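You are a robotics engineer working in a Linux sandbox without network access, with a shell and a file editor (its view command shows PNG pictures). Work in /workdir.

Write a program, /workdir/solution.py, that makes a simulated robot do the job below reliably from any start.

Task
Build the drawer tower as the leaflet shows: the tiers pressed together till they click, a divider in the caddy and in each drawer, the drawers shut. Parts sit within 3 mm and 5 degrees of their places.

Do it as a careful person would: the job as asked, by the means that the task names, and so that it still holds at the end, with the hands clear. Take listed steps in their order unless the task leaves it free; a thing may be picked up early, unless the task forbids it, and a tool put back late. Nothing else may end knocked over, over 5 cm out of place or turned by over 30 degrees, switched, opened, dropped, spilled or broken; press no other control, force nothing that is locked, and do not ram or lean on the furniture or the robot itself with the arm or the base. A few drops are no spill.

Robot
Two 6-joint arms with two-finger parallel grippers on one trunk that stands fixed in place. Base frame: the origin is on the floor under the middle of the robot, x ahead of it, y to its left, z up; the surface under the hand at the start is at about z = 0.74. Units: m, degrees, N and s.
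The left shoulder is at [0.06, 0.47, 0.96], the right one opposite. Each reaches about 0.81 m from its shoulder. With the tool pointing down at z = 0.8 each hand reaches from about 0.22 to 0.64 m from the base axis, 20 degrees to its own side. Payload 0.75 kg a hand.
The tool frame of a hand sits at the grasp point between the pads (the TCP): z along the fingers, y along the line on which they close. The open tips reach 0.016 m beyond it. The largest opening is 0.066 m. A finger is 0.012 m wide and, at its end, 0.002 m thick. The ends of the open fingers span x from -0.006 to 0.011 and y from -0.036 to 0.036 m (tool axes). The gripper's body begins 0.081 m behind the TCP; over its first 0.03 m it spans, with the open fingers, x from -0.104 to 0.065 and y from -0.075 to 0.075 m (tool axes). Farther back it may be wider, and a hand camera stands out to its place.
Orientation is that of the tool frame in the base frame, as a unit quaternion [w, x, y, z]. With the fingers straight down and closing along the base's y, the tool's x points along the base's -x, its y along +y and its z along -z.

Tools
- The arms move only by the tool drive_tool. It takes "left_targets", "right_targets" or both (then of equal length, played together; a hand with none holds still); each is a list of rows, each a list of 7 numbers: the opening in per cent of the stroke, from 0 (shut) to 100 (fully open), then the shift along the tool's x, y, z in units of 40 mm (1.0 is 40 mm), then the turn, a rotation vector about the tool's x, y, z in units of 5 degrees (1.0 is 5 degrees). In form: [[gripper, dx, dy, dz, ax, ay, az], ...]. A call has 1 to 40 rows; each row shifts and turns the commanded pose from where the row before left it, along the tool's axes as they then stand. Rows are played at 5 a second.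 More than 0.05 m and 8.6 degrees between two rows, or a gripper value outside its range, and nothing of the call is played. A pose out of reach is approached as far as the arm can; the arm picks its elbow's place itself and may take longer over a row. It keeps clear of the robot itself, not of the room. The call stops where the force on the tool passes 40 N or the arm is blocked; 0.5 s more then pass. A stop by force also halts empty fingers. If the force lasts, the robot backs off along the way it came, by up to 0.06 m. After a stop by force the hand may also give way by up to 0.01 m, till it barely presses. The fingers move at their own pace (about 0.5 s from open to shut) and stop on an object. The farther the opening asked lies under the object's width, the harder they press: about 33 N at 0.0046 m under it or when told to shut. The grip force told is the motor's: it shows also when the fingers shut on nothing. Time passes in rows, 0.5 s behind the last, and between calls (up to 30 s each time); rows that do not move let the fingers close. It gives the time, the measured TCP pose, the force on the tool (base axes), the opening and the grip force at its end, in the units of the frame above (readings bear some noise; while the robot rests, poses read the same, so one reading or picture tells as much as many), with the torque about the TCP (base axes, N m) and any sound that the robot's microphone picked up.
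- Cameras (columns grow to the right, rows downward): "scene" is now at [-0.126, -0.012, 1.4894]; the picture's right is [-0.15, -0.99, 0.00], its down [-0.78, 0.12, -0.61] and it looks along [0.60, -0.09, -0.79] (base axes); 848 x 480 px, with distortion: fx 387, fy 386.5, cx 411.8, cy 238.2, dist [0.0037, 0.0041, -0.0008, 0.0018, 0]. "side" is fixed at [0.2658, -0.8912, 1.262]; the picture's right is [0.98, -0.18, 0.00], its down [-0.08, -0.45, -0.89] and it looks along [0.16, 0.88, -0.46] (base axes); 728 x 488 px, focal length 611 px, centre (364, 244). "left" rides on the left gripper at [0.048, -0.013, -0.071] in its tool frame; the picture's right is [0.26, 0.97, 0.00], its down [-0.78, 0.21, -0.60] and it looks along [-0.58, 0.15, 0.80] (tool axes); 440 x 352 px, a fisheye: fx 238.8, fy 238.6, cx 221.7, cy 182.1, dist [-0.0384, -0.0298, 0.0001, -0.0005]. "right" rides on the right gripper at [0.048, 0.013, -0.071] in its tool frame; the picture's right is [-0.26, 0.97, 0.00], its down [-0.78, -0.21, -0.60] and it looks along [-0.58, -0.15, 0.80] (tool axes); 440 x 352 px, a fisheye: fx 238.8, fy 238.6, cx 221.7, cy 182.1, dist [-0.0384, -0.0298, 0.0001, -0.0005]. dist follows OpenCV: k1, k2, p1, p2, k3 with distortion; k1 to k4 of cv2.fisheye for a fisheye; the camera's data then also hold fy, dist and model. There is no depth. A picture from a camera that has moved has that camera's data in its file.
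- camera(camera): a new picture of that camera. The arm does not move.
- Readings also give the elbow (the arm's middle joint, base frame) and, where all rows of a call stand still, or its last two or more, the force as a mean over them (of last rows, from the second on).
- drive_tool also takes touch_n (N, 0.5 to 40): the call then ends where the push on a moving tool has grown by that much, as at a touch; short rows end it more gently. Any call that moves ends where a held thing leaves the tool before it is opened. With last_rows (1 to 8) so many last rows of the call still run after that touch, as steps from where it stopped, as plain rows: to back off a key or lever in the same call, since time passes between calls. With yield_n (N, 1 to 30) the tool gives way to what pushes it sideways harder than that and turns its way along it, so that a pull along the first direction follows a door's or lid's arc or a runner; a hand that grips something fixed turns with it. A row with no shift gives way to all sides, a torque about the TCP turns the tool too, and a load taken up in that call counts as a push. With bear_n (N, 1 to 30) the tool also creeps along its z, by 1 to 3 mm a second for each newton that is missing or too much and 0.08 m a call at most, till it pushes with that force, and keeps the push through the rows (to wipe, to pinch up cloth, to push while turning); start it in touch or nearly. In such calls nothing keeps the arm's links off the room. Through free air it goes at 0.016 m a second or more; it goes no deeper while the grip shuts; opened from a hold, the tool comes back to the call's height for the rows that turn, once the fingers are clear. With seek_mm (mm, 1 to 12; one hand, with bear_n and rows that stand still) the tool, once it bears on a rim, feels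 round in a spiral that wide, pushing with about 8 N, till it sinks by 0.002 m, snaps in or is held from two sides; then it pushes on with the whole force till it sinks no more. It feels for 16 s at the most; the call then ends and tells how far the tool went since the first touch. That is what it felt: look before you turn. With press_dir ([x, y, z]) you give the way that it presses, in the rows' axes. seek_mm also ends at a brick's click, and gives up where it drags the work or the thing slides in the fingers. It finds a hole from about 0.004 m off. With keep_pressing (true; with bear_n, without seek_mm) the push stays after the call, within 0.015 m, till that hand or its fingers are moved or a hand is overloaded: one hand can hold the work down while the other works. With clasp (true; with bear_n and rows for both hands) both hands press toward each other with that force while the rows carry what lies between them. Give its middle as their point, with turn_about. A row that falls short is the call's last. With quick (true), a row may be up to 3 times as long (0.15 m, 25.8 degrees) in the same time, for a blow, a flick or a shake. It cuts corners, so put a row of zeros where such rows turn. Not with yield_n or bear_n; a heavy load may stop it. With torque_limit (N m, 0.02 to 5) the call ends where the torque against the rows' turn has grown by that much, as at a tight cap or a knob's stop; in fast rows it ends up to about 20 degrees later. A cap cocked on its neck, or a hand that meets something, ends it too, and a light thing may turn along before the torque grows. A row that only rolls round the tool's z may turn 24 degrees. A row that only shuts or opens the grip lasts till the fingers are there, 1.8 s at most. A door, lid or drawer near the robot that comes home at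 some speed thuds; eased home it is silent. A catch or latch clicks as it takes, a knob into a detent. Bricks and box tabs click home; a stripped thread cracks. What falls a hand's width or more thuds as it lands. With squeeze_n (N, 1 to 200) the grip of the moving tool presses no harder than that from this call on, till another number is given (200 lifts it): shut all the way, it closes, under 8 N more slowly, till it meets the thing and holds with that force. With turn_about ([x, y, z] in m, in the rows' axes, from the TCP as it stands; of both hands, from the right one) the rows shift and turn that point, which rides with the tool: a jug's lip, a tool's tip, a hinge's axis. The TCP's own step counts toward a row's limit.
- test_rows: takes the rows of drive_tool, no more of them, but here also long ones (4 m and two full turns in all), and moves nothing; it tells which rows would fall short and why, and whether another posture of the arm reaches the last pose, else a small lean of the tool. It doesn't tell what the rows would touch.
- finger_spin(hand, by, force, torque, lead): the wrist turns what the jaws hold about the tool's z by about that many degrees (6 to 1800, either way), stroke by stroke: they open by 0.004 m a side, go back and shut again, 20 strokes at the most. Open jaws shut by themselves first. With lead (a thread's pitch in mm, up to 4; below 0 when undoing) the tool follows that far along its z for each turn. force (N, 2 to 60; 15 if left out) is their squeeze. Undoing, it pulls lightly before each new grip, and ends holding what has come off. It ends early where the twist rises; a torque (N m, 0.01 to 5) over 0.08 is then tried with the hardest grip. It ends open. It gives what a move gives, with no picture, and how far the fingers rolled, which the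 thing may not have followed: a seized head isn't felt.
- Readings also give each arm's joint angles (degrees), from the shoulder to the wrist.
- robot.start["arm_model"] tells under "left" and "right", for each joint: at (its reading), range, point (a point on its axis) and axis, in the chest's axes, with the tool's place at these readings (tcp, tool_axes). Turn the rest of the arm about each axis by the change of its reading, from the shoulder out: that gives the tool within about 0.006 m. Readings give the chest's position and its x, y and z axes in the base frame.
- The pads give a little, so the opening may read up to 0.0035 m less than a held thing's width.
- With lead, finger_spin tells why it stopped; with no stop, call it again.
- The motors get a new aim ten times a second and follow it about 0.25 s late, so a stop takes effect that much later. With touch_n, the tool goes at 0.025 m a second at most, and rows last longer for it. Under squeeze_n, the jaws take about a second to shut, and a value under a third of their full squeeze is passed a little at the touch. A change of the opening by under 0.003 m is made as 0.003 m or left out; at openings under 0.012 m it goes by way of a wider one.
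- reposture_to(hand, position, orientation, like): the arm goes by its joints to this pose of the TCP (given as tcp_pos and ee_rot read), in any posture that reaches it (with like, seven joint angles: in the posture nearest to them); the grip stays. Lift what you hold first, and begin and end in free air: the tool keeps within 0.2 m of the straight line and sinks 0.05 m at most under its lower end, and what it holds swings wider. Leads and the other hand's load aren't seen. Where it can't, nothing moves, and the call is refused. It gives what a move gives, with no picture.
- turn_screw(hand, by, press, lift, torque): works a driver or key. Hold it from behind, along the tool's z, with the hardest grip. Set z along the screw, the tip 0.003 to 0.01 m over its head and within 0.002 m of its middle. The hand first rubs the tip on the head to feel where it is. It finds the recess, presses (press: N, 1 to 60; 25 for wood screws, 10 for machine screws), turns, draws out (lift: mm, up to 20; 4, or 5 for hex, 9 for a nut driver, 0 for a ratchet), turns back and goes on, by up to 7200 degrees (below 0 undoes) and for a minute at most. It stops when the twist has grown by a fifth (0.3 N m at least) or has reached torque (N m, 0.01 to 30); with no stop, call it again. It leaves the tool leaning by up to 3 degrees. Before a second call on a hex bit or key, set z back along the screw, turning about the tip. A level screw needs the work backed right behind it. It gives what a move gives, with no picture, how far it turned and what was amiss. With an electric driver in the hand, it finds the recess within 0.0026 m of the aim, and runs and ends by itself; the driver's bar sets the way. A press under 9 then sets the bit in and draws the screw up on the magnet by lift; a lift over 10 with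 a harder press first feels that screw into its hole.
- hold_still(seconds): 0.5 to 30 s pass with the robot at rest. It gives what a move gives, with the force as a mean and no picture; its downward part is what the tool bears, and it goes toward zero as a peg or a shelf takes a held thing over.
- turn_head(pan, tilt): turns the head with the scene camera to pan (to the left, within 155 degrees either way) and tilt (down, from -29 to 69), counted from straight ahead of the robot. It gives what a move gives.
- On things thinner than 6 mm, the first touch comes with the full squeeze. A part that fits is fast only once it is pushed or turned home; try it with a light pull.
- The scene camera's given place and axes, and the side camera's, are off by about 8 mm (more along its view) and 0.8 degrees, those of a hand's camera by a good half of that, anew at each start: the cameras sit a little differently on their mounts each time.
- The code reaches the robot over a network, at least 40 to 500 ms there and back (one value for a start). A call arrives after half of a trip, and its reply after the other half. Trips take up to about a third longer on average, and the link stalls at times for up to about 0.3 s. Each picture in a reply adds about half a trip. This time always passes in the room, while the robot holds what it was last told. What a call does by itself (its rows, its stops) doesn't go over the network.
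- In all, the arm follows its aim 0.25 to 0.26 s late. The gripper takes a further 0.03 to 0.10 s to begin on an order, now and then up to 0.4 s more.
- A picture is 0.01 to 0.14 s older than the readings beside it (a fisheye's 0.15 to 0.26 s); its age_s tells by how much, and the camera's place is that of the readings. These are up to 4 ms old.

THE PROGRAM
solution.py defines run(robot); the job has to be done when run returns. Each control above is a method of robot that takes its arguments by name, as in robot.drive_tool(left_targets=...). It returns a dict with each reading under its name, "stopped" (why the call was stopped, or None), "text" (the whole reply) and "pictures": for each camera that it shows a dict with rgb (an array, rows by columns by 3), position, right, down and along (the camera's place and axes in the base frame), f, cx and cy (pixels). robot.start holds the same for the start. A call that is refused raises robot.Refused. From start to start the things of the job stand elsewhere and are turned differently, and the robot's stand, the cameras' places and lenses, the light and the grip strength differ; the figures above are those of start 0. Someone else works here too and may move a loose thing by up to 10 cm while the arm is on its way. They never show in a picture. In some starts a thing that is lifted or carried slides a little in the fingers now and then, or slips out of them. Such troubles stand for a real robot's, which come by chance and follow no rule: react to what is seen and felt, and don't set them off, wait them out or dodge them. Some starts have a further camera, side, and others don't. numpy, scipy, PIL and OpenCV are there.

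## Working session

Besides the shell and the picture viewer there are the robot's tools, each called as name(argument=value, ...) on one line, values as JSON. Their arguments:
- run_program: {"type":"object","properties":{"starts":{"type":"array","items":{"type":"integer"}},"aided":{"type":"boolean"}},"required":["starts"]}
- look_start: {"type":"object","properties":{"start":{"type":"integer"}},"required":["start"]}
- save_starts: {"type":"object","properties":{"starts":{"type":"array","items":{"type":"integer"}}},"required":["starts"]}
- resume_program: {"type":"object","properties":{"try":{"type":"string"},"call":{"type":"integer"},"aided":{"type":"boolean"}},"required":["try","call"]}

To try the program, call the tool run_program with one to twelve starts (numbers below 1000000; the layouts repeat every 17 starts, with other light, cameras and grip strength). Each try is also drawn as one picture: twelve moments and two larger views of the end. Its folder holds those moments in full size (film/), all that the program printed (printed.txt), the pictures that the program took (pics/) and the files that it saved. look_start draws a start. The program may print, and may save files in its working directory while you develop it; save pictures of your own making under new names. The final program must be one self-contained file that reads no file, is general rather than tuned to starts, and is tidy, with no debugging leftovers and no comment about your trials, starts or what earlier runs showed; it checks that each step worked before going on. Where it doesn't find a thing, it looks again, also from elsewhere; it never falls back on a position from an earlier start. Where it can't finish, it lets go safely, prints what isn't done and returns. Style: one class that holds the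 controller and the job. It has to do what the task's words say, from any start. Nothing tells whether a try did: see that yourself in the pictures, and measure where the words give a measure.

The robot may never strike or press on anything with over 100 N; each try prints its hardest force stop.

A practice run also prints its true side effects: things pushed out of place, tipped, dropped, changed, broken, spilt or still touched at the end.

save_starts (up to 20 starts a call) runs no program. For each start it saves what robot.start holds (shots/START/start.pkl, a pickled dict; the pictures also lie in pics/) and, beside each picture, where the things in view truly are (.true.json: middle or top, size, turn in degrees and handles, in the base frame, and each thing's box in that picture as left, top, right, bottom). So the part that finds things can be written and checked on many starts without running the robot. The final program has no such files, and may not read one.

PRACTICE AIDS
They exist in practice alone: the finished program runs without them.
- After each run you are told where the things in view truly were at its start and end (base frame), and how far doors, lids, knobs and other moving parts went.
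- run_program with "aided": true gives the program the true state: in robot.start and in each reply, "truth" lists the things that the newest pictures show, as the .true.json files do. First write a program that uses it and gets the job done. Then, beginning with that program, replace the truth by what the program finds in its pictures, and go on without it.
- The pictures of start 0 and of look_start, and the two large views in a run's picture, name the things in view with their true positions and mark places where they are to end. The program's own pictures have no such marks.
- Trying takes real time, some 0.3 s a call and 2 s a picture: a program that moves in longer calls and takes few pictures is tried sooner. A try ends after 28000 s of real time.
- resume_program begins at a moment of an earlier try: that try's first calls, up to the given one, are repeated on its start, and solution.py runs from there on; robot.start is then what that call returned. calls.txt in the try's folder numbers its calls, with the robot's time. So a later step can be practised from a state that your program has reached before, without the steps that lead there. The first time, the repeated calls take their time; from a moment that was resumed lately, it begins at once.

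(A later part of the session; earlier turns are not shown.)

```bash
cd /workdir; cat dev/src/3_belief.py
```

```text
# ---------------------------------------------------------------- the controller and the job

PARTS = {'white casing': 1, 'caddy': 1, 'pink casing': 1, 'teal casing': 1, 'drawer': 3,
         'purple divider': 3, 'yellow divider': 1}
BASE = 'white casing'
GOOD_FIT = 0.52
PINCH_OPEN, RELEASE_OPEN = 28 * MM, 16 * MM
OUT, AJAR = 118 * MM, 22 * MM  # how far a drawer stands out before it enters, and when it is let go
SITE, LANE = np.array([[[-64, -70], [64, 78]], [[-60, -210], [60, -58]]]) * MM  # kept free, in the tower's axes
SLOT = {'drawer': np.array([1, 30.5, 43.5]) * MM, 'caddy': np.array([8, 42.5, 51]) * MM}  # y, top of ribs, rim above


class TowerBuilder:
    """Keeps a belief about the arms, cameras and parts, moves the arms by it, and does the leaflet's steps."""

    def __init__(self, robot):
        self.robot = robot
        self.covariance = np.zeros((0, 0))
        self.nodes = {}
        self.arms = {}
        self.head = pose()
        for hand in HANDS:
            q = self.read_joints(robot.start, hand)
            self.arms[hand] = Record(q=q, aim=q, way=np.zeros(6), grip=STROKE, opening=robot.start[f'{hand}_opening'],
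                                     bias=np.zeros(12), slots=self.extend(np.r_[OFFSET, WANDER]))
            mount = inv(chain(hand, q)[0]) @ prepare(robot.start['pictures'][hand]).read
            self.add(f'{hand} camera', hand, mount, spread(4, 0.5))
        self.add('scene camera', 'head', pose(), spread(9, 0.8))

    # ------------------------------------------------------------ belief: a tree of poses with one covariance

    def extend(self, deviations):
        n = len(self.covariance)
        self.covariance = np.pad(self.covariance, (0, len(deviations)))
        self.covariance[n:, n:] = np.diag(deviations**2)
        return slice(n, n + len(deviations))

    def add(self, name, parent, T, deviations, kind=None):
        """Enters a thing at the pose T in its parent's axes, forgetting all that was known of it."""
        slots = self.nodes[name].slots if name in self.nodes else self.extend(deviations)
        self.covariance[slots] = self.covariance[:, slots] = 0
        self.covariance[slots, slots] = np.diag(deviations**2)
        self.nodes[name] = Record(parent=parent, T=T, slots=slots, kind=KINDS.get(kind), sort=kind, sure=False)

    def linearised(self, name):
        """A thing's pose in the base frame, and how it moves with the errors of the belief."""
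        if name in self.nodes:
            node = self.nodes[name]
            T, J = self.linearised(node.parent)
            T = T @ node.T
            J[:, node.slots] += adjoint(T)
            return T, J
        J = np.zeros((6, len(self.covariance)))
        if name not in HANDS:
            return (self.head if name == 'head' else pose()), J
        arm = self.arms[name]
        T, places, axes = chain(name, arm.q + self.offsets(name))
        J[:, arm.slots] = np.tile(np.c_[np.cross(places, axes), axes].T, 2)
        return T, J

    def offsets(self, hand):
        return self.arms[hand].bias.reshape(2, 6).sum(0)

    def place(self, name, frame=None):
        return inv(self.linearised(frame)[0]) @ self.linearised(name)[0]

    def sensitivity(self, name, frame):
        T, J = self.linearised(name)
        return adjoint(inv(T)) @ (J - self.linearised(frame)[1])

    def doubt(self, name, frame):
        H = self.sensitivity(name, frame)
        return H @ self.covariance @ H.T

    def fuse(self, name, frame, T, information, evidence=0):
        """Takes in a measurement that a thing lies at T in the axes of another."""
        H = self.sensitivity(name, frame)
        gain = self.covariance @ H.T @ np.linalg.inv(information @ self.doubt(name, frame) + np.eye(6))
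        change = gain @ (information @ gap(self.place(name, frame), T) + evidence)
        self.covariance -= gain @ information @ H @ self.covariance
        self.covariance = (self.covariance + self.covariance.T) / 2
        for node in self.nodes.values():
            node.T = nudge(node.T, change[node.slots])
        for arm in self.arms.values():
            arm.bias = arm.bias + change[arm.slots]

    def assume(self, name, frame, T, deviations):
        self.fuse(name, frame, T, np.diag(deviations**-2))

    def sliding(self, name, mm, degrees):
        """The covariance of a slide by about that much: between the pads if the thing is held, else on its seat."""
        node = self.nodes[name]
        if node.parent not in HANDS:
            return np.diag(spread(mm * np.array([1, 1, 0.05]), degrees * np.array([0.05, 0.05, 1]))**2)
        carry = adjoint(inv(node.T)) * spread(mm * np.array([1, 0.2, 1]), degrees * np.array([0.3, 1, 0.3]))
        return carry @ carry.T

    def loosen(self, name, covariance):
        slots = self.nodes[name].slots
        self.covariance[slots, slots] += covariance

    def attach(self, name, parent):
        """From now on the thing moves with this parent."""
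        node, change = self.nodes[name], np.eye(len(self.covariance))
        change[node.slots] = self.sensitivity(name, parent)
        self.covariance = change @ self.covariance @ change.T
        node.T, node.parent = self.place(name, parent), parent

    def lay_flat(self, name, parent, height):
        """The thing stands level in its parent's axes, with its origin at that height."""
        self.attach(name, parent)
        self.loosen(name, np.diag(spread([1.5, 1.5, 5], [5, 5, 1.5])**2))
        T = self.nodes[name].T
        self.assume(name, parent, shift(*T[:2, 3], height) @ turn('z', heading(T)),
                    spread([1e3, 1e3, 0.2], [0.15, 0.15, 1e3]))

    def parts(self, sort=None):
        return [name for name, node in self.nodes.items() if node.kind and sort in (None, node.sort)]

    def family(self, name):
        """A thing and all that rides on it."""
        return [name] + [part for child in self.parts() if self.nodes[child].parent == name for part in self.family(child)]

    def root(self, name):
        parent = self.nodes[name].parent
        return self.root(parent) if parent in self.parts() else name

    def held(self, hand):
        return next((name for name in self.parts() if self.nodes[name].parent == hand), None)

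    # ------------------------------------------------------------ looking

    def snap(self, camera):
        pic = prepare(self.robot.camera(camera=camera)['pictures'][camera])
        pic.camera = f'{camera} camera'
        if camera == 'scene':
            self.head = pic.read
        return pic

    def calibrate(self, hand, pic):
        """Learns where a hand's camera sits from the fingertips in its picture."""
        camera = f'{hand} camera'
        mount = self.place(camera, hand)
        error, contrast = locate_fingertips(pic, mount, self.arms[hand].opening)
        if contrast > 0.22:
            tip = pose(p=TIP)
            carry = adjoint(inv(tip))
            self.fuse(hand, camera, inv(mount) @ pose(p=error), carry.T @ np.diag(spread(0.8, 1e3)**-2) @ carry)
        return contrast > 0.22

    def fit(self, pic, group, guesses, covariance):
        """Fits a rigid group of things to a picture; the guesses are steps from the first one's believed pose."""
        seen = {name: self.place(name, pic.camera) for name in self.parts()}
        T = seen[group[0]]
        others = [(self.nodes[name].kind, place) for name, place in seen.items()
                  if name not in group and np.linalg.norm(place[:3, 3] - T[:3, 3]) < 0.2]
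        return locate(pic, [(self.nodes[name].kind, inv(T) @ seen[name]) for name in group], others,
                      [T @ guess for guess in guesses], covariance)

    def measure(self, pic, name, group=None, stray=None):
        """Fits a thing to a picture and takes the result in. Gives whether it was seen.

        With stray, a covariance, it is also sought that much farther from where it is believed to be.
        """
        group, node = group or self.family(name), self.nodes[name]
        covariance = self.doubt(name, pic.camera) + np.diag(spread(1.2, 0.8)**2)
        guesses = [pose()]
        if not node.sure and node.parent == 'board' and node.sort != 'holder':
            middle = (node.kind.low + node.kind.high) / 2
            guesses.append(shift(0, middle[1]) @ turn('z', np.pi) @ shift(0, -middle[1]))
        fit = self.fit(pic, group, guesses, covariance)
        if stray is not None and (fit is None or fit.score < GOOD_FIT + 0.1):
            wider = self.fit(pic, group, guesses, covariance + stray)
            if wider and (fit is None or wider.score > fit.score + 0.06):
                fit = wider
        if fit is None or fit.score < GOOD_FIT:
            return False
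        step = gap(self.place(name, pic.camera), fit.T)
        if np.linalg.norm(step[3:]) > np.pi / 2:
            node.T = node.T @ guesses[1]
            carry = np.eye(len(self.covariance))
            carry[node.slots, node.slots] = adjoint(guesses[1])
            self.covariance = carry @ self.covariance @ carry.T
            step = gap(self.place(name, pic.camera), fit.T)
        surprise = step @ np.linalg.solve(fit.information @ self.doubt(name, pic.camera) + np.eye(6),
                                          fit.information @ step)
        if surprise > 30 and stray is not None:
            self.loosen(name, stray)
        self.fuse(name, pic.camera, fit.T, fit.information, fit.evidence)
        return True

    def lying(self, kind, xy):
        """The likely height of a loose part at that place, and how unsure its height and tilt are."""
        inside = (BOARD - abs(apply(inv(self.place('board')), [*xy, BOARD_TOP])[:2])).min()
        if inside > 25 * MM:
            return -kind.low[2], 0.3, 0.2
        return -kind.low[2] - BOARD_THICKNESS * np.clip(0.3 - inside / 0.1, 0, 1), 5, 4

    def detect(self, pic, sort, count):
        """The likeliest places of loose parts of one sort in a picture, as fits in the camera's axes."""
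        kind, camera = KINDS[sort], self.place(pic.camera)
        mask = coloured(colour_map(pic, camera, BOARD_TOP + 0.02), kind.colour)
        fits = []
        for xy in blobs(mask, 0.05, count + 4):
            height, _, tilt = self.lying(kind, xy)
            guesses = [inv(camera) @ shift(*xy, BOARD_TOP + height) @ turn('z', a) for a in np.arange(0, 360, 20) * DEG]
            fits.append(locate(pic, [(kind, pose())], [], guesses, np.diag(spread([12, 12, 3], [2 + tilt / 2] * 2 + [8])**2)))
        return sorted((fit for fit in fits if fit and fit.size > 20), key=lambda fit: -fit.score)

    def enter(self, name, sort, pic, fit):
        """Enters a loose part where a fit shows it."""
        T = self.place(pic.camera, 'board') @ fit.T
        height, rise, tilt = self.lying(KINDS[sort], (self.place(pic.camera) @ fit.T)[:2, 3])
        self.add(name, 'board', shift(*T[:2, 3], height) @ turn('z', heading(T)),
                 spread([30, 30, rise], [tilt, tilt, 10]), sort)
        self.fuse(name, pic.camera, fit.T, fit.information / 4)

    def survey(self):
        """Finds the board, the boxes and the dividers in their holders with the head camera."""
        pic = self.snap('scene')
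        camera = self.place(pic.camera)
        self.add('board', None, find_board(colour_map(pic, camera, BOARD_TOP)), spread([30, 30, 1.5], [0.1, 0.1, 3]))
        self.assume('board', pic.camera, self.place('board', pic.camera), spread([5, 5, 1e3], [1e3, 1e3, 1]))
        boxes = [(fit, sort) for sort, count in PARTS.items() if 'divider' not in sort
                 for fit in self.detect(pic, sort, count)]
        for fit, sort in sorted(boxes, key=lambda box: -box[0].score):
            taken = any(np.linalg.norm(gap(self.place(name, pic.camera), fit.T)[:2]) < 0.075 for name in self.parts())
            if fit.score > 0.45 and not taken and len(self.parts(sort)) < PARTS[sort]:
                self.enter(self.new_name(sort), sort, pic, fit)
        for sort in ('purple divider', 'yellow divider'):
            colours = colour_map(pic, self.place(pic.camera), BOARD_TOP + 0.6 * KINDS[sort].high[2])
            board = inv(self.place('board'))
            on_board = (abs(GROUND @ board[:2, :2].T + board[:2, 3]) < BOARD).all(-1)
            for xy, angle in strips(coloured(colours, KINDS[sort].colour) * on_board)[:PARTS[sort]]:
                name = self.new_name(sort)
                T = board @ shift(*xy, BOARD_TOP) @ turn('z', angle)
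                holder = f'holder of {name}'
                self.add(holder, 'board', T, spread([30, 30, 0.2], [0.2, 0.2, 5]), 'holder')
                self.assume(holder, pic.camera, self.place(holder, pic.camera), spread([4, 4, 1e3], 1e3))
                self.add(name, holder, pose(), spread([0.5, 0.3, 0.2], [1, 0.2, 0.3]), sort)
        return all(len(self.parts(sort)) == count for sort, count in PARTS.items())

    def new_name(self, sort):
        return sort if PARTS[sort] == 1 else f'{sort} {len(self.parts(sort)) + 1}'

    def centre(self, name):
        kind = self.nodes[name].kind
        return apply(self.place(name), (kind.low + kind.high) / 2)

    def inspect(self, name):
        """Looks closely at a loose thing with a hand's camera, and at its neighbours in the same picture."""
        target = self.centre(name)
        nearer = min(HANDS, key=lambda hand: np.linalg.norm(target - SHOULDER[hand]))
        for hand, swing, elevation in ((nearer, 0, 55), (nearer, 40, 65), (nearer, -40, 50)):
            x, y, _ = target - SHOULDER[hand]
            self.watch(hand, target, np.arctan2(y, x) + swing * DEG, elevation * DEG, 0.22)
            pic = self.snap(hand)
            seen = {part: apply(inv(self.place(pic.camera)), self.centre(part)) for part in self.parts()
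                    if self.nodes[part].parent == 'board'}
            for part in sorted(seen, key=lambda part: np.linalg.norm(seen[part]) + (self.nodes[part].sort == 'holder')):
                distance = np.linalg.norm(seen[part])
                if distance < 0.33 and seen[part][2] > 0.7 * distance and self.in_view(pic, part) > 0.6:
                    if self.measure(pic, part) and distance < 0.29:
                        self.nodes[part].sure = True
            if self.nodes[name].sure:
                return True
        return False

    def in_view(self, pic, name):
        """The share of a thing that is neither outside the picture nor behind the robot's fingers."""
        points = apply(self.place(name, pic.camera), self.nodes[name].kind.coarse.points)
        return (in_sight(pic, project(pic, points)) & (points[:, 2] > 0.01)).mean()
```

```bash
cd /workdir; cat dev/src/4_motion.py
```

```text
    # ------------------------------------------------------------ moving

    @staticmethod
    def read_joints(reply, hand):
        w, x, y, z = reply[f'{hand}_ee_rot']
        return joints(hand, pose(Rotation.from_quat([x, y, z, w]).as_matrix(), reply[f'{hand}_tcp_pos']))

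    def take(self, reply):
        """Takes in a reply's readings. The farther an arm has moved, the less is known of its wandering errors."""
        for hand, arm in self.arms.items():
            q = self.read_joints(reply, hand)
            arm.opening = reply[f'{hand}_opening']
            if np.linalg.norm(gap(chain(hand, q)[0], chain(hand, arm.q)[0]) / spread(0.3, 0.1)) > 1:
                kept = np.exp(-np.linalg.norm(q - arm.q) / 0.7 - 0.015)
                slots = slice(arm.slots.start + 6, arm.slots.stop)
                self.covariance[slots] *= kept
                self.covariance[:, slots] *= kept
                self.covariance[slots, slots] += np.diag((1 - kept**2) * WANDER**2)
                arm.bias[6:] *= kept
                arm.q = q
        return reply

    def drive(self, hand, path, grip=None, **options):
        """Leads a hand through joint readings, aiming ahead of each joint by its friction. Gives the last reply.

        With grip, the jaws go evenly to that opening on the way.
        """
        arm = self.arms[hand]
        aims, last = [arm.aim], arm.q
        for q in path:
            step = np.where(((q - last) * arm.way > 0) | (abs(q - last) > 0.06 * DEG), q - last, 0)
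            way = np.where(step != 0, np.sign(step), arm.way)
            aim = aims[-1] + step + (way - arm.way) * SLACK
            size = gap(chain(hand, aims[-1])[0], chain(hand, aim)[0]).reshape(2, 3)
            rows = int((np.linalg.norm(size, axis=1) / [0.04, 7 * DEG]).max()) + 1
            aims += list(np.linspace(aims[-1], aim, rows + 1)[1:])
            last, arm.way = last + step, way
        poses = [chain(hand, aim)[0] for aim in aims]
        grips = np.linspace(arm.grip, arm.grip if grip is None else grip, len(poses))
        rows = [np.r_[np.clip(100 * g / STROKE, 0, 100), gap(A, B) / spread(40, 5)].tolist()
                for g, A, B in zip(grips[1:], poses, poses[1:])]
        arm.aim, arm.grip = aims[-1], grips[-1]
        for i in range(0, len(rows), 40):
            reply = self.take(self.robot.drive_tool(**{f'{hand}_targets': rows[i:i + 40]}, **options))
            if reply['stopped'] or 'out of reach' in reply['text']:
                self.resync(hand)
                if reply['stopped']:
                    raise RuntimeError(f'the {hand} arm stopped: {reply["stopped"]}')
                break
        return reply

    def resync(self, hand):
        """In free air the aim lies within friction of the readings."""
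        arm = self.arms[hand]
        arm.aim = arm.q + SAG + arm.way * SLACK

    def set_grip(self, hand, opening, rows=1, **options):
        return self.drive(hand, [self.arms[hand].q] * rows, opening, **options)

    def posture(self, hand, T):
        """The joint readings at which the tool truly stands at T."""
        return joints(hand, T) - self.offsets(hand)

    def glide(self, name, goal, stride=8 * MM, **options):
        """Moves a hand, or what it holds, straight to a pose."""
        hand = name if name in HANDS else self.nodes[name].parent
        start, grip = self.place(name), self.place(hand, name)
        step = gap(start, goal)
        count = int(max(np.linalg.norm(step[:3]) / stride, np.linalg.norm(step[3:]) / (3 * DEG))) + 1
        path = [self.posture(hand, nudge(start, step * k / count) @ grip) for k in range(1, count + 1)]
        return self.drive(hand, np.clip(path, LOWEST - 2 * DEG, HIGHEST + 2 * DEG), **options)

    def settle(self, name, goal, tolerance):
        """Brings a hand, or what it holds, within a tolerance of a pose by the readings.

        Each try moves only the joints that are worth it, since one that has to turn back does so unevenly.
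        """
        hand = name if name in HANDS else self.nodes[name].parent
        arm = self.arms[hand]
        for _ in range(6):
            error = gap(self.place(name), goal) / tolerance
            if abs(error).max() < 1:
                return True
            effect = self.sensitivity(name, None)[:, arm.slots][:, :6] / tolerance[:, None]
            tries = []
            for used in list(itertools.product((0, 1), repeat=6))[1:]:
                A = effect * used
                step = np.linalg.solve(A.T @ A + np.eye(6) / (3 * DEG)**2, A.T @ error)
                scatter = 0.04 * DEG + SLACK * np.where(step * arm.way < 0, 0.3, 0.08)
                tries.append((((error - A @ step)**2).sum() + ((A * scatter)**2).sum(), step))
            step = min(tries, key=lambda tried: tried[0])[1]
            self.drive(hand, [np.clip(arm.q + step, LOWEST - 2 * DEG, HIGHEST + 2 * DEG)])
        return False

    def obstacles(self, arm=None, moved=None):
        """What a hand has to keep clear of: the parts that lie about, some maybe moved, and the given arm."""
        places = {name: self.place(name) for name in self.parts() if self.nodes[self.root(name)].parent not in HANDS}
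        places.update(moved or {})
        blocks = [(inv(T), low, high) for name, T in places.items()
                  for low, high in zip(self.nodes[name].kind.fine.low, self.nodes[name].kind.fine.high)]
        board = inv(self.place('board')) if 'board' in self.nodes else None
        blocks.append((pose(), [-1, -1, 0], [0.18, 1, 0.84]))
        if board is not None:
            blocks.append((board, [-0.4, BOARD[1] + 0.08, 0], [0.4, 1, 0.27]))
        frames, low, high = map(np.array, zip(*blocks))
        return Record(frames=frames, middle=(low + high) / 2, half=(high - low) / 2, board=board,
                      spheres=self.spheres(arm, self.arms[arm].q, self.arms[arm].grip) if arm else np.zeros((0, 4)))

    def spheres(self, hand, q, opening, loaded=True):
        """Spheres in the base frame that stand for an arm and what it holds."""
        T, places, _ = chain(hand, q + self.offsets(hand))
        spheres, name = hand_spheres(opening), self.held(hand)
        if name and loaded:
            points = apply(self.nodes[name].T, self.nodes[name].kind.coarse.points[::3])
            spheres = np.vstack([spheres, np.c_[points, np.zeros(len(points))]])
        return np.vstack([np.c_[apply(T, spheres[:, :3]), spheres[:, 3]], arm_spheres(places)])

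    @staticmethod
    def clearance(spheres, world):
        """The least distance from the spheres to the obstacles."""
        points, radii = spheres[:, :3], spheres[:, 3]
        local = points @ world.frames[:, :3, :3].transpose(0, 2, 1) + (world.frames[:, :3, 3] - world.middle)[:, None]
        room = np.linalg.norm(np.maximum(abs(local) - world.half[:, None], 0), axis=2).min(0)
        floor = np.full(len(points), BOARD_TOP - BOARD_THICKNESS)
        if world.board is not None:
            u, v, _ = apply(world.board, points).T
            floor[(abs(u) < BOARD[0]) & (abs(v) < BOARD[1])] = BOARD_TOP
            floor[(radii > 0) & (v > 0) & ((abs(u) > BOARD[0]) | (v > BOARD[1]))] = BOARD_TOP + 0.06
        room = np.minimum(np.minimum(room, points[:, 2] - floor), 0.66 - abs(points[:, 1]))
        if len(world.spheres):
            room = np.minimum(room, (cdist(points, world.spheres[:, :3]) - world.spheres[:, 3]).min(1) - 10 * MM)
        return (room - radii).min()

    def route(self, hand, goal):
        """A path to a posture that keeps clear of everything, as little lifted as will do; None if there is none."""
        arm, world = self.arms[hand], self.obstacles(OTHER[hand])

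        def room(q):
            return self.clearance(self.spheres(hand, q, max(arm.grip, arm.opening)), world)

        def lifted(q, degrees):
            return np.clip(q + np.array([0, -1, 0, 0, 1, 0]) * degrees * DEG, LOWEST - 2 * DEG, HIGHEST + 2 * DEG)

        ends = [(q, room(q) - 2 * MM) for q in (arm.q, goal)]
        lifts = sorted(itertools.product((0, 5, 10, 18, 28), repeat=2), key=sum)
        for detour, (a, b) in itertools.product(([], [self.parking(hand)]), lifts):
            corners = [arm.q, lifted(arm.q, a), *detour, lifted(goal, b), goal]
            path = [q for p, r in zip(corners, corners[1:]) if abs(r - p).max() > 0
                    for q in np.linspace(p, r, int(np.linalg.norm((r - p) / [3, 3, 4, 7, 6, 7]) / DEG) + 2)[1:]]
            if all(room(q) > min(0.03, *(least + 0.1 * abs(q - end).max() for end, least in ends), 1) - 4 * MM
                   and room(q) > min(0.012, *(least for _, least in ends)) for q in path):
                return path or [goal]
        return None

    def travel(self, hand, goal):
        """Takes a hand through free air to a posture; the other arm makes way if it must."""
        for _ in range(3):
            path = self.route(hand, goal)
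            if path is None and abs(self.arms[OTHER[hand]].q - self.parking(OTHER[hand])).max() > 5 * DEG:
                aside = self.route(OTHER[hand], self.parking(OTHER[hand]))
                if aside:
                    self.drive(OTHER[hand], aside)
                    path = self.route(hand, goal)
            if path is None:
                raise RuntimeError(f'the {hand} arm finds no free way')
            self.drive(hand, path)
            if len(path) > 3:
                self.resync(hand)
            if (abs(gap(chain(hand, self.arms[hand].q)[0], chain(hand, goal)[0])) < spread(10, 4)).all():
                return
        raise RuntimeError(f'the {hand} arm does not arrive')

    @staticmethod
    def parking(hand):
        return joints(hand, shift(0.33, 0.44 * np.sign(SHOULDER[hand][1]), 1.08) @ turn('y', -15 * DEG) @ DOWN)

    def park(self, *hands):
        for hand in hands or HANDS:
            if abs(self.arms[hand].q - self.parking(hand)).max() > 5 * DEG:
                self.travel(hand, self.parking(hand))

    def watch(self, hand, target, azimuth, elevation, distance, coming=()):
        """Puts a hand's camera where it sees a point from about that direction, clear of the spheres to come."""
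        world = self.obstacles(OTHER[hand])
        if len(coming):
            world.spheres = coming
        mount = self.place(f'{hand} camera', hand)
        thick = world.spheres[world.spheres[:, 3] > 0]
        choices = itertools.product(range(-90, 91, 15), (0, -10, 10, 20, 30), (0, 0.025, 0.05, 0.09), range(-90, 91, 18))
        for swing, tilt, back, roll in sorted(choices, key=lambda c: np.linalg.norm(np.divide(c, (25, 12, 0.03, 90)))):
            sight = pose(p=target) @ turn('z', azimuth + swing * DEG) @ turn('y', np.pi / 2 + elevation + tilt * DEG)
            camera = sight @ shift(z=-distance - back) @ turn('z', roll * DEG + np.pi / 2) @ turn('x', -20 * DEG)
            q = self.posture(hand, camera @ inv(mount))
            if leeway(q) < 3 * DEG or self.clearance(self.spheres(hand, q, STROKE), world) < 0.02:
                continue
            ray = np.linspace(camera[:3, 3], target, 12)
            if (cdist(ray, thick[:, :3]) > thick[:, 3] + 0.015).all():
                self.arms[hand].grip = STROKE
                return self.travel(hand, q)
        raise RuntimeError(f'the {hand} camera finds no place to look from')
```

```bash
cd /workdir; cat dev/src/5_handling.py; cat dev/src/6_job.py
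```

```text
    # ------------------------------------------------------------ taking and putting

    def all_grips(self, name, hands=HANDS):
        """The pinches of a part's walls: the tool's pose in the part's axes as it takes it, and as it then holds it.

        A divider too far off for a square pinch is taken askew by its very top, and comes square as it leaves its slot.
        """
        node, choices = self.nodes[name], []
        thin, low = 'divider' in node.sort, node.sort == 'purple divider'
        for hand, (rank, (x, y, rim, along)), flip, lean, cant in itertools.product(
                hands, enumerate(node.kind.walls), (0, 180), (0, -10, 10, -20, 20, -30, 30, -40, 40),
                (0, -8, 8, -16, 16, -24, 24, -32, 32) if thin else (0,)):
            depth = (13 if low else 21) if abs(cant) < 10 else 8
            pinch = shift(x * MM, y * MM, (rim - depth / 2) * MM) @ turn('z', (along + flip) * DEG)
            tool = shift(z=-depth / 2 * MM) @ turn('y', lean * DEG) @ DOWN @ pose(p=-TIP)
            choices.append(Record(hand=hand, hold=pinch @ tool, take=pinch @ turn('x', cant * DEG) @ tool,
                                  cost=0.15 * min(rank, 3) + (lean / 30)**2 + (cant / 10)**2))
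        return choices

    def usable(self, name, T, choices, taking=False, limit=None):
        """Those grips that an arm reaches, clear of all else, when the part is at T; the best first."""
        world, fit = self.obstacles(None, moved={name: T}), []
        openings = (PINCH_OPEN if taking else RELEASE_OPEN,) + (() if 'divider' in name else (10 * MM,))
        for choice in sorted(choices, key=lambda choice: choice.cost):
            q = self.posture(choice.hand, T @ (choice.take if taking else choice.hold))
            if leeway(q) < (0 if taking else 4 * DEG):
                continue
            room = [self.clearance(self.spheres(choice.hand, q, opening, False), world) for opening in openings]
            if min(room) > 2 * MM:
                cost = choice.cost + (max(0, 55 * DEG - q[2]) / (25 * DEG))**2 + max(0, 1 - room[0] / (6 * MM))
                fit.append(Record(**{**vars(choice), 'cost': cost + 0.3 * (q[5] / np.pi)**2}))
                if len(fit) == limit:
                    break
        return sorted(fit, key=lambda choice: choice.cost)

    def pick(self, name, wanted):
        """Takes a part by the best of the wanted grips and lifts it. Gives that grip."""
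        choice = None
        for back in (70 * MM, 32 * MM):
            options = self.usable(name, self.place(name), wanted, True, 40)
            if not options:
                raise RuntimeError(f'there is no way to take the {name}')
            choice = next((c for c in options if choice and c.hand == choice.hand and c.take is choice.take), options[0])
            hand = choice.hand
            self.arms[hand].grip = STROKE if back > 50 * MM else self.arms[hand].grip
            self.travel(hand, self.posture(hand, self.place(name) @ choice.take @ shift(z=-back)))
            root = self.root(name)
            if not self.measure(self.snap(hand), root, stray=self.sliding(root, 8, 6)):
                raise RuntimeError(f'the {name} is not where it was')
        goal = self.place(name) @ choice.take
        self.glide(hand, goal @ shift(z=-26 * MM), grip=PINCH_OPEN)
        self.glide(hand, goal)
        self.settle(hand, goal, spread([2.5, 1.5, 1.5], 2))
        error = gap(goal, self.place(hand)) * [1, 0, 1, 0, 1, 0]
        up = self.place(name)[:3, 2]
        askew = not np.allclose(choice.take, choice.hold)
        reply = self.set_grip(hand, 0, squeeze_n=12 if askew else 200)
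        if reply[f'{hand}_opening'] > 9 * MM:
            raise RuntimeError(f'the fingers met something else than the {name}')
        node = self.nodes[name]
        self.add(name, hand, inv(nudge(choice.hold, error)), spread(0.2, 0.2), node.sort)
        self.loosen(name, self.sliding(name, 2, 2.5))
        self.nodes[name].sure = True
        self.glide(hand, pose(p=up * 20 * MM) @ self.place(hand), 3 * MM)
        self.glide(hand, shift(z=25 * MM) @ self.place(hand) @ shift(z=-10 * MM), squeeze_n=200)
        return choice

    def release(self, name, parent, height):
        """Lets go of a part that stands at that height in its new parent's axes, and draws the hand away."""
        hand = self.nodes[name].parent
        self.lay_flat(name, parent, height)
        self.set_grip(hand, RELEASE_OPEN)
        self.withdraw(hand)

    def withdraw(self, hand, distance=50 * MM):
        self.glide(hand, self.place(hand) @ shift(z=-distance), 10 * MM)
        self.resync(hand)

    def put(self, name, T):
        """Sets a held box down on the board."""
        hand = self.nodes[name].parent
        self.travel(hand, self.posture(hand, T @ shift(z=30 * MM) @ self.place(hand, name)))
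        self.settle(name, T @ shift(z=14 * MM), spread([3, 3, 4], 1.5))
        self.glide(name, T @ shift(z=-4 * MM), 4 * MM)
        self.release(name, 'board', -self.nodes[name].kind.low[2])
        self.set_grip(hand, STROKE)
        if not self.measure(self.snap(hand), name, stray=self.sliding(name, 8, 6)):
            raise RuntimeError(f'the {name} is not where it was put')

    def footprints(self, names):
        return {name: apply(self.place(name), self.nodes[name].kind.coarse.points) for name in names}

    @staticmethod
    def within(points, T, low, high):
        local = apply(inv(T), points)[:, :2]
        return ((local > low) & (local < high)).all(1).any()

    def on_board(self, T, margin):
        return (abs(apply(inv(self.place('board')), T[:3, 3])[:2]) < BOARD - margin).all()

    def level(self, x, y, angle, height):
        """A level pose on the board, given in the base frame."""
        board = self.place('board')
        local = inv(board) @ shift(x, y, BOARD_TOP) @ turn('z', angle)
        return board @ shift(*local[:2, 3], height) @ turn('z', heading(local))

    def relocate(self, name, wanted, site):
        """Puts a box on a free place of the board, off the tower's site, where one of the wanted grips takes it."""
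        kind, here = self.nodes[name].kind, self.place(name)
        now = self.usable(name, here, self.all_grips(name), True)
        others = np.vstack(list(self.footprints(set(self.parts()) - set(self.family(name))).values()))
        places = []
        for x, y, a in itertools.product(np.arange(0.24, 0.6, 0.02), np.arange(-0.46, 0.47, 0.02), range(0, 360, 30)):
            reach = min(np.hypot(x - SHOULDER[hand][0], y - SHOULDER[hand][1]) for hand in HANDS)
            swing = abs((a * DEG - heading(here) + np.pi) % (2 * np.pi) - np.pi)
            places.append((np.hypot(x - here[0, 3], y - here[1, 3]) + 3 * max(0, reach - 0.48) + 0.03 * swing, x, y, a))
        for _, x, y, a in sorted(places):
            T = self.level(x, y, a * DEG, -kind.low[2])
            if (not self.on_board(T, np.array([0.035, 0.06]))
                    or self.within(others, T, kind.low[:2] - 15 * MM, kind.high[:2] + 15 * MM)
                    or any(self.within(apply(T, kind.coarse.points), site, *zone) for zone in (SITE, LANE))):
                continue
            both = self.usable(name, T, now, limit=12)
            if both and self.usable(name, T, wanted, True, 1):
                self.pick(name, both)
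                return self.put(name, T)
        raise RuntimeError(f'there is no free place for the {name}')

    def grips_for(self, name, uses, hands=HANDS):
        choices = self.all_grips(name, hands)
        for T in uses:
            choices = self.usable(name, T, choices)
        return choices

    def fetch(self, name, uses, site, hands=HANDS):
        """Takes a part by a grip that will do at all the poses where it is to be used. Gives that grip."""
        wanted = self.grips_for(name, uses, hands)
        if 'divider' not in name and not self.usable(name, self.place(name), wanted, True, 1):
            self.relocate(name, wanted, site)
        return self.pick(name, wanted)

    # ------------------------------------------------------------ fitting one part to another

    def bring(self, name, target, poses, focus, azimuth, elevation):
        """Sets the other hand's camera to watch, and brings a held part to the first of its poses on the target.

        The focus and the azimuth of the view are in the target's axes.
        """
        hand, T = self.nodes[name].parent, self.place(target)
        postures = [self.posture(hand, T @ local @ self.place(hand, name)) for local in poses]
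        coming = np.vstack([self.spheres(hand, q, RELEASE_OPEN) for q in postures])
        self.watch(OTHER[hand], apply(T, focus), heading(T) + azimuth * DEG, elevation * DEG, 0.165, coming)
        self.see(self.snap(OTHER[hand]), target)
        self.travel(hand, self.posture(hand, self.place(target) @ poses[0] @ self.place(hand, name)))
        self.loosen(name, self.sliding(name, 0.5, 0.5))
        self.observe(name, target)

    def see(self, pic, name, needed=True):
        """Measures a part with the tower or hand that it belongs to, allowing for slides."""
        root = self.root(name)
        seen = self.measure(pic, root, stray=self.sliding(root, 6, 5))
        if seen and root != name and self.nodes[name].sort == 'drawer':
            self.measure(pic, name)
        if needed and not seen:
            raise RuntimeError(f'the {name} is not where it should be')
        return seen

    def observe(self, name, target, own=False):
        """Measures a held part and its target together. Gives the part's pose in the target's axes."""
        hand = self.nodes[name].parent
        for camera in (OTHER[hand], hand)[:1 + own]:
            pic = self.snap(camera)
            self.loosen(name, self.sliding(name, 0.15, 0.15))
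            self.see(pic, target, camera != hand)
            self.see(pic, name, camera != hand)
        return self.place(name, target)

    def align(self, name, target, local, tolerance, own=False):
        """Moves a held part till the cameras show it at a pose on its target."""
        for _ in range(4):
            self.settle(name, self.place(target) @ local, 0.7 * tolerance)
            self.observe(name, target, own)
            if (abs(gap(self.place(name, target), local)) < 1.5 * tolerance).all():
                break
        return self.settle(name, self.place(target) @ local, tolerance)

    def touched(self, name, target):
        """After a contact both the held part and the tower may have given way."""
        root = self.root(target)
        self.loosen(name, self.sliding(name, 0.7, 1))
        self.loosen(root, self.sliding(root, 1.5, 1))

    # ------------------------------------------------------------ the leaflet's steps

    def start(self):
        for hand in HANDS:
            self.calibrate(hand, prepare(self.robot.start['pictures'][hand]))
        self.park()
        self.robot.turn_head(pan=0, tilt=50)
        if not self.survey():
            raise RuntimeError('not all parts were found')
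        for name in sorted(self.parts(), key=lambda name: -abs(self.centre(name)[1])):
            node = self.nodes[name]
            if node.parent == 'board' and not node.sure and not self.inspect(name):
                raise RuntimeError(f'the {name} was not seen closely')

    def loose(self, sort=None):
        """The parts that still lie about, apart from the tower."""
        return [name for name in self.parts(sort) if self.root(name) != BASE and self.nodes[name].sort != 'holder']

    def blockers(self, site, prints):
        """The things on the tower's site and in the drawers' lane, but for one drawer that can be the first in."""
        on_site, in_lane = ([name for name, points in prints.items() if self.within(points, site, *zone)]
                            for zone in (SITE, LANE))
        spare = [name for name in in_lane if self.nodes[name].sort == 'drawer' and name not in on_site][:1]
        return [name for name in dict.fromkeys(on_site + in_lane) if name not in spare]

    def choose_site(self):
        """A place for the tower that both arms reach well, its front to the left, with little to clear away."""
        prints = self.footprints(set(self.parts()) - {BASE})
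        sites = []
        for x, y, a in itertools.product(np.arange(0.27, 0.47, 0.015), np.arange(-0.12, 0.121, 0.015), range(150, 211, 10)):
            T = self.level(x, y, a * DEG, PLUG)
            if self.on_board(T, 0.075):
                blockers = self.blockers(T, prints)
                if all(self.nodes[self.root(name)].sort != 'holder' for name in blockers):
                    reach = sum((max(0, np.linalg.norm((x, y) - SHOULDER[hand][:2]) - 0.53) / 0.04)**2 for hand in HANDS)
                    sites.append((len(blockers) + reach + ((a - 180) / 25)**2, T))
        if not sites:
            raise RuntimeError('there is no place for the tower')
        return min(sites, key=lambda site: site[0])[1]

    def clear_site(self, site):
        for name in self.blockers(site, self.footprints(self.loose())):
            uses = [site @ shift(0, -OUT, FLOOR)] if self.nodes[name].sort == 'drawer' else [site @ shift(z=2 * TIER)]
            self.relocate(name, self.grips_for(name, uses), site)

    def found_tower(self):
        site = self.choose_site()
        self.clear_site(site)
        self.fetch(BASE, [site], site)
        self.put(BASE, site)

    def fit_drawer(self, casing):
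        """Slides a drawer into a casing, most of the way."""
        site = self.place(BASE)
        prints = self.footprints(self.loose('drawer'))
        name = min(prints, key=lambda n: (not self.within(prints[n], site, *LANE), np.linalg.norm(self.centre(n) - site[:3, 3])))
        entry, deep = shift(0, -OUT, FLOOR + 1.7 * MM), shift(0, -AJAR, FLOOR + 0.5 * MM)
        poses = [shift(0, -8 * MM, 22 * MM) @ entry, entry, deep, shift(z=50 * MM) @ deep]
        self.fetch(name, [self.place(casing) @ T for T in (entry, deep)], site, ('left',))
        self.bring(name, casing, poses, (0, -0.07, 0.025), -90, 50)
        for _ in range(4):
            self.align(name, casing, entry, spread([0.7, 2, 0.8], [0.5, 0.8, 0.4]))
            self.glide(name, self.place(casing) @ shift(y=19 * MM) @ entry, 3 * MM)
            self.touched(name, casing)
            if self.observe(name, casing)[1, 3] > 13 * MM - OUT:
                break
            self.glide(name, self.place(casing) @ entry, 5 * MM)
        else:
            raise RuntimeError(f'the {name} does not go into the {casing}')
        for T in (shift(y=-40 * MM) @ deep, deep):
            self.glide(name, self.place(casing) @ T, 4 * MM)
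            self.touched(name, casing)
            depth = self.observe(name, casing)[1, 3]
        if depth < -AJAR - 8 * MM:
            raise RuntimeError(f'the {name} sticks in the {casing}')
        self.release(name, casing, FLOOR)
        return name

    def shut(self, name):
        """Shuts a drawer by pinching its front to the casing's crossbar, which leaves the tower where it is."""
        casing = self.nodes[name].parent
        choices = [Record(hand=hand, hold=shift(x * MM, -57.8 * MM, 29 * MM) @ turn('z', flip * DEG) @ turn('y', lean * DEG)
                          @ DOWN @ pose(p=-TIP), cost=(lean / 30)**2 + (hand == 'right'))
                   for hand, x, flip, lean in itertools.product(HANDS, (-19, 19), (0, 180), (0, -15, 15, -30, 30))]
        reached = [(c.cost + 0.3 * np.linalg.norm(q - self.arms[c.hand].q), c) for c in choices
                   for q in [self.posture(c.hand, self.place(casing) @ c.hold)] if leeway(q) > 5 * DEG]
        if not reached:
            raise RuntimeError(f'the front of the {name} is out of reach')
        choice = min(reached, key=lambda pair: pair[0])[1]
        hand, ajar = choice.hand, np.clip(self.place(name, casing)[1, 3], -40 * MM, 0)
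        over = self.place(casing) @ shift(y=ajar / 2) @ choice.hold
        self.arms[hand].grip = min(STROKE, 32 * MM - ajar)
        self.travel(hand, self.posture(hand, over @ shift(z=-40 * MM)))
        self.glide(hand, over)
        self.glide(hand, self.place(casing) @ choice.hold, 3 * MM, grip=26 * MM)
        self.settle(hand, self.place(casing) @ choice.hold, spread([3, 1, 2.5], [2, 2, 1]))
        opening = self.set_grip(hand, 0, 5)[f'{hand}_opening']
        self.set_grip(hand, RELEASE_OPEN + 4 * MM)
        self.withdraw(hand)
        self.loosen(BASE, self.sliding(BASE, 1.5, 1.5))
        if opening > 7 * MM:
            raise RuntimeError(f'the {name} does not shut')
        self.add(name, casing, shift(z=FLOOR), spread([0.9, 0.2, 0.2], [0.15, 0.15, 0.2]), 'drawer')

    def fit_divider(self, sort, box):
        """Lowers a divider into the slots of a drawer or of the caddy."""
        name = min(self.loose(sort), key=lambda name: self.centre(name)[0])
        y, ribs_top, rim = SLOT[self.nodes[box].sort]
        seat, hover = shift(0, y, FLOOR), shift(0, y, ribs_top + 5 * MM)
        poses = [shift(0, y, rim + 18 * MM), hover, seat]
        flips = [turn('z', 0), turn('z', np.pi)]
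        wanted = [self.grips_for(name, [self.place(box) @ T @ flip for T in poses]) for flip in flips]
        for choices, flip in zip(wanted, flips):
            for choice in choices:
                choice.flip = flip
        choice = self.pick(name, wanted[0] + wanted[1])
        hand = choice.hand
        poses = [T @ choice.flip for T in poses]
        _, hover, seat = poses
        self.bring(name, box, poses, (0, y, ribs_top), 0, 50)
        self.align(name, box, poses[0], spread([1, 1, 3], [1.5, 1.5, 1]))
        for _ in range(5):
            self.align(name, box, hover, spread([0.6, 0.3, 1.5], [0.8, 1, 0.3]), True)
            self.glide(name, self.place(box) @ shift(z=-14 * MM) @ hover, 2 * MM)
            self.touched(name, box)
            if self.observe(name, box, True)[2, 3] < ribs_top - 3 * MM:
                break
            self.glide(name, self.place(box) @ shift(z=5 * MM) @ hover)
        else:
            raise RuntimeError(f'the {name} does not go into its slots')
        self.glide(name, self.place(box) @ shift(z=-2 * MM) @ seat, 3 * MM)
        self.observe(name, box, True)
        self.release(name, box, FLOOR)
        self.observe_only(hand, box)

    def observe_only(self, hand, box):
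        self.see(self.snap(OTHER[hand]), box)
        self.see(self.snap(hand), box, False)

    def stack(self, name, lower):
        """Sets a casing or the caddy on the tier below and presses it home."""
        seat = shift(z=TIER)
        hover = shift(z=PLUG + 4 * MM) @ seat
        poses = [shift(z=20 * MM) @ hover, hover, seat]
        hand = self.fetch(name, [self.place(lower) @ seat], self.place(BASE), ('right',)).hand
        self.bring(name, lower, poses, (0, 0, TIER), 60, 30)
        for _ in range(4):
            self.align(name, lower, hover, spread([0.6, 0.6, 1.5], [0.7, 0.7, 0.4]))
            self.glide(name, self.place(lower) @ shift(z=-4 * MM) @ seat, 2 * MM)
            self.touched(name, lower)
            error = gap(seat, self.observe(name, lower))
            print('stack error', error / spread(1, 1))
            if (abs(error) < spread([2, 2, 6], [3, 3, 2])).all():
                break
        self.release(name, lower, TIER + error[2])
        self.measure(self.snap(OTHER[hand]), name, stray=self.sliding(name, 3, 3))
        self.press(name, hand)
        self.add(name, lower, seat, spread(0.4, 0.3), self.nodes[name].sort)
        self.loosen(BASE, self.sliding(BASE, 2, 2))
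        self.see(self.snap(OTHER[hand]), lower)

    def press(self, name, hand):
        """Presses on the middle of a tier's floor with shut fingers."""
        T = self.place(name)
        away = np.arctan2(*(T[:2, 3] - SHOULDER[hand][:2])[::-1])
        for lean in (0, 10, 20, 30):
            tool = pose(p=apply(T, [0, 0, FLOOR])) @ turn('z', away) @ turn('y', -lean * DEG) @ DOWN @ pose(p=-TIP)
            if self.posture(hand, tool)[2] > 50 * DEG:
                break
        self.arms[hand].grip = 0
        self.travel(hand, self.posture(hand, shift(z=80 * MM) @ tool))
        self.glide(hand, shift(z=8 * MM) @ tool)
        self.settle(hand, shift(z=5 * MM) @ tool, spread(3, 3))
        self.glide(hand, shift(z=-3 * MM) @ tool, 3 * MM)
        for force in (10, 20, 30):
            reply = self.drive(hand, [self.arms[hand].q] * 10, bear_n=force, press_dir=(-tool[2, :3]).tolist())
            print('press', force, reply['text'], gap(tool, self.place(hand)) / spread(1, 1))
        self.glide(hand, shift(z=80 * MM) @ tool)
        self.resync(hand)

    def build(self):
        self.start()
        self.found_tower()
        top = BASE
        for tier in ('pink casing', 'teal casing', 'caddy'):
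            drawer = self.fit_drawer(top)
            self.shut(drawer)
            self.fit_divider('purple divider', drawer)
            self.stack(tier, top)
            top = tier
        self.fit_divider('yellow divider', top)
        self.park()


def run(robot):
    TowerBuilder(robot).build()
```

```bash
cd /workdir; cat dev/debug.py dev/fake.py dev/plan.py dev/build.sh; ls runs runs/007 runs/007/* | head -60
```

```text
# ======== debugging layer (dev only)
import pickle, time, traceback, os, builtins
OUTF = open('dbg.txt', 'w')
def print(*a, **k):
    builtins.print(*a, file=OUTF, flush=True)
np.set_printoptions(precision=2, suppress=True, linewidth=200)
KNAME = {id(k): n for n, k in KINDS.items()}
LOG = Record(pics=[], fits=[], calls=0, tag='', truth=None, moves=[], t=0)
_locate, _prepare = locate, prepare
def show6(s): return np.round(s / spread(1, 1), 1)
def prepare(data):
    pic = _prepare(data); pic.index = len(LOG.pics); LOG.pics.append((dict(data), LOG.truth)); return pic
def locate(pic, group, others, guesses, covariance):
    t = time.process_time(); fit = _locate(pic, group, others, guesses, covariance)
    LOG.fits.append(dict(pic=pic.index, group=[(KNAME[id(k)], T) for k, T in group], others=[(KNAME[id(k)], T) for k, T in others],
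                         guesses=guesses, cov=covariance, T=fit and fit.T, score=fit and fit.score, size=fit and fit.size, tag=LOG.tag, secs=time.process_time() - t))
    return fit
class Spy:
    def __init__(s, robot): s._r = robot; s.start = robot.start; s.Refused = robot.Refused; LOG.truth = robot.start.get('truth')
    def __getattr__(s, name):
        def call(**k):
            r = getattr(s._r, name)(**k); LOG.calls += 1
            if name == 'camera': LOG.truth = r.get('truth')
            else:
                LOG.t = r.get('t'); LOG.moves.append((LOG.calls, name, k, {a: b for a, b in r.items() if a not in ('pictures', 'truth')}))
                odd = [l for l in r['text'].split('\n') if l and not l.startswith(('left_', 'right_', 't:', 'chest', 'head pan', 'left joints allow', 'right joints allow'))]
                if odd: print('   !!', LOG.calls, odd)
            return r
        return call
class Debug(TowerBuilder):
    def truth_error(s, name):
        node = s.nodes[name]; sort = node.sort
        if sort == 'holder': name = s.family(name)[-1]; node = s.nodes[name]; sort = node.sort
        if not LOG.truth or sort == 'holder': return ''
        things = LOG.truth['things'] if isinstance(LOG.truth, dict) else LOG.truth
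        if isinstance(things, dict): things = [t for v in things.values() for t in (v['things'] if isinstance(v, dict) else v)]
        c = apply(s.place(name), {'drawer': [0, -.011, .02], 'caddy': [0, 0, .0285]}.get(sort, (node.kind.low + node.kind.high) / 2))
        near = [t for t in things if all(w in t['name'] for w in sort.split())]
        if not near: return ''
        t = min(near, key=lambda t: np.linalg.norm(c - t['centre'])); m = 180 if 'divider' in sort else 360
        return f"TRUE err {np.round((c - t['centre']) * 1e3, 1)} yaw {(heading(s.place(name)) / DEG - t['yaw'] + m / 2) % m - m / 2:.1f} tilt {np.arccos(min(1, s.place(name)[2, 2])) / DEG:.1f}/{t['tilt']}"
    def measure(s, pic, name, *a, **k):
        LOG.tag = name; n = len(LOG.fits); before = s.place(name, pic.camera); sd = np.sqrt(np.diag(s.doubt(name, pic.camera)))
        ok = super().measure(pic, name, *a, **k)
        print(f"  c{LOG.calls} p{pic.index} f{n} {pic.camera[:5]} {name}: {'ok' if ok else 'NO'}", ' '.join(f"{f['score'] or 0:.2f}/{f['size'] or 0:.0f}" for f in LOG.fits[n:]),
              'step', show6(gap(before, s.place(name, pic.camera))), 'sd', show6(sd), s.truth_error(name))
        return ok
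    def checkpoint(s, tag):
        print(f'== {tag}: call {LOG.calls} t {LOG.t}', {h: np.round(s.offsets(h) / DEG, 1).tolist() for h in HANDS})
        state = {k: v for k, v in s.__dict__.items() if k != 'robot'}
        pickle.dump(state, open(f'state_{LOG.calls}.pkl', 'wb'))
    def restore(s, path):
        s.__dict__.update(pickle.load(open(path, 'rb')))
        for n in s.nodes.values(): n.kind = KINDS.get(n.sort)
def traced_method(name):
    def method(s, *a, **k):
        if name in STEPS: s.checkpoint(f'{name} {[x for x in a if isinstance(x, str)]}')
        else: print(f'- c{LOG.calls} {name}', [x for x in a if isinstance(x, str)])
        return getattr(TowerBuilder, name)(s, *a, **k)
    return method
STEPS = ('found_tower', 'fit_drawer', 'fit_divider', 'stack', 'shut', 'press', 'finish')
for _n in STEPS + ('inspect', 'pick', 'put', 'relocate', 'align', 'release', 'recover'):
    if hasattr(TowerBuilder, _n) and _n not in Debug.__dict__: setattr(Debug, _n, traced_method(_n))
def run(robot):
    b = Debug(Spy(robot)); t = time.process_time()
    try: experiment(b)
    except Exception: print(traceback.format_exc()); builtins.print(traceback.format_exc()[-300:])
    b.checkpoint('end'); print('cpu', time.process_time() - t, 'pics', len(LOG.pics))
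    pickle.dump(LOG.__dict__, open('log.pkl', 'wb'))
def experiment(b): b.build()
"""Kinematic fake robot: only the start's pictures; used to catch errors offline."""
import sys,pickle,os,numpy as np
sys.path.insert(0,'/workdir');os.chdir('/workdir/tmp')
import solution as S
class R:
    Refused=ValueError
    def __init__(s,i):
        s.start=pickle.load(open(f'/workdir/shots/{i}/start.pkl','rb'));s.r=dict(s.start);s.r['stopped']=None;s.r['text']=''
        s.T={h:S.chain(h,S.TowerBuilder.read_joints(s.start,h))[0] for h in S.HANDS};s.q={h:S.joints(h,s.T[h]) for h in S.HANDS}
    def drive_tool(s,**k):
        for h in S.HANDS:
            for row in k.get(h+'_targets',[]):
                d=np.array(row[1:])*S.spread(40,5);assert np.linalg.norm(d[:3])<.05 and np.linalg.norm(d[3:])<8.6*S.DEG and 0<=row[0]<=100,row
                s.T[h]=S.nudge(s.T[h],d);a=S.joints(h,s.T[h])-S.SAG;s.q[h]=np.clip(s.q[h],a-S.SLACK,a+S.SLACK);s.r[h+'_opening']=row[0]/100*.066
            T=S.chain(h,s.q[h])[0];q=S.Rotation.from_matrix(T[:3,:3]).as_quat();s.r[h+'_tcp_pos']=T[:3,3];s.r[h+'_ee_rot']=q[[3,0,1,2]]
        return dict(s.r)
    def camera(s,camera):return s.start
    def turn_head(s,**k):return dict(s.r)
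    def hold_still(s,**k):return dict(s.r)
if __name__=='__main__':S.run(R(sys.argv[1]))
"""Runs the job on a kinematic fake with perfect sight, on the saved layouts."""
import sys,json;sys.path.insert(0,'/workdir/dev')
from fake import *
from solution import *
import builtins;print=builtins.print
class Sim(TowerBuilder):
    def start(s):
        th=json.load(open(f'/workdir/shots/{s.i}/pics/000_scene.true.json'))['things']
        for c in('left','right','side'):
            try:th+=[t for t in json.load(open(f'/workdir/shots/{s.i}/pics/000_{c}.true.json'))['things'] if not any(t['centre']==u['centre'] for u in th)]
            except FileNotFoundError:pass
        b=[t for t in th if 'board' in t['name']][0];s.add('board',None,shift(*b['centre'][:2],.753)@turn('z',b['yaw']*DEG),spread(1,.1))
        for t in th:
            sort=[k for k in PARTS if all(w in t['name'] for w in k.split()) and 'leaflet' not in t['name']]
            if not sort:continue
            sort=sort[0];name=s.new_name(sort);T=inv(s.place('board'))@shift(*t['centre'][:2],.753-KINDS[sort].low[2])@turn('z',t['yaw']*DEG)@shift(y=.011*(sort=='drawer'))
            if 'divider' in sort:s.add('holder of '+name,'board',T,spread(1,1),'holder');s.add(name,'holder of '+name,pose(),spread(1,1),sort)
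            else:s.add(name,'board',T,spread(1,1),sort)
        s.park()
    def snap(s,c):return None
    def measure(s,*a,**k):return True
    def pick(s,name,w):
        c=super().pick(name,w);z=c.take[:3,2];h=c.hold[:3,2];q=s.arms[c.hand].q
        s.notes.append(f"{name.split()[0][:3]}:{c.hand[0]}{np.arccos(-h[2])/DEG:.0f}"+(f"c{np.arccos(min(1,z@h))/DEG:.0f}" if z@h<.999 else ''));return c
    def watch(s,hand,target,az,el,d,coming=()):
        super().watch(hand,target,az,el,d,coming);v=target-s.place(hand+' camera')[:3,3];r=np.linalg.norm(v)
        s.notes.append(f"[{(np.arctan2(v[1],v[0])/DEG-az/DEG+180)%360-180:.0f},{-np.arcsin(v[2]/r)/DEG:.0f},{r*100:.0f}]")
    def found_tower(s):
        super().found_tower();T=s.place(BASE);s.notes.append(f"SITE {T[0,3]:.2f} {T[1,3]:.2f} {heading(T)/DEG%360:.0f};")
for i in map(int,sys.argv[1:]):
    b=Sim(R(i));b.i=i;b.notes=[];t=time.time()
    try:b.build();e='OK'
    except RuntimeError as x:e=f'FAIL {x}'
    print(i,' '.join(b.notes),e,f'{time.time()-t:.0f}s',flush=True)
#!/bin/bash
# build.sh            -> clean solution ; build.sh dbg [experiment.py] -> with debug layer
cd /workdir; cat dev/src/*.py > tmp/core.py
if [ -z "$1" ]; then cp tmp/core.py solution.py; else cat tmp/core.py dev/debug.py $2 > solution.py; fi
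python -m py_compile solution.py && rm -rf __pycache__
runs:
002_start16
003_start0
004_start14
005_start0
006_start0
007_start0
007_start3
007_start7ls: cannot access 'runs/007': No such file or directory
ls: cannot access 'runs/007/*': No such file or directory
```

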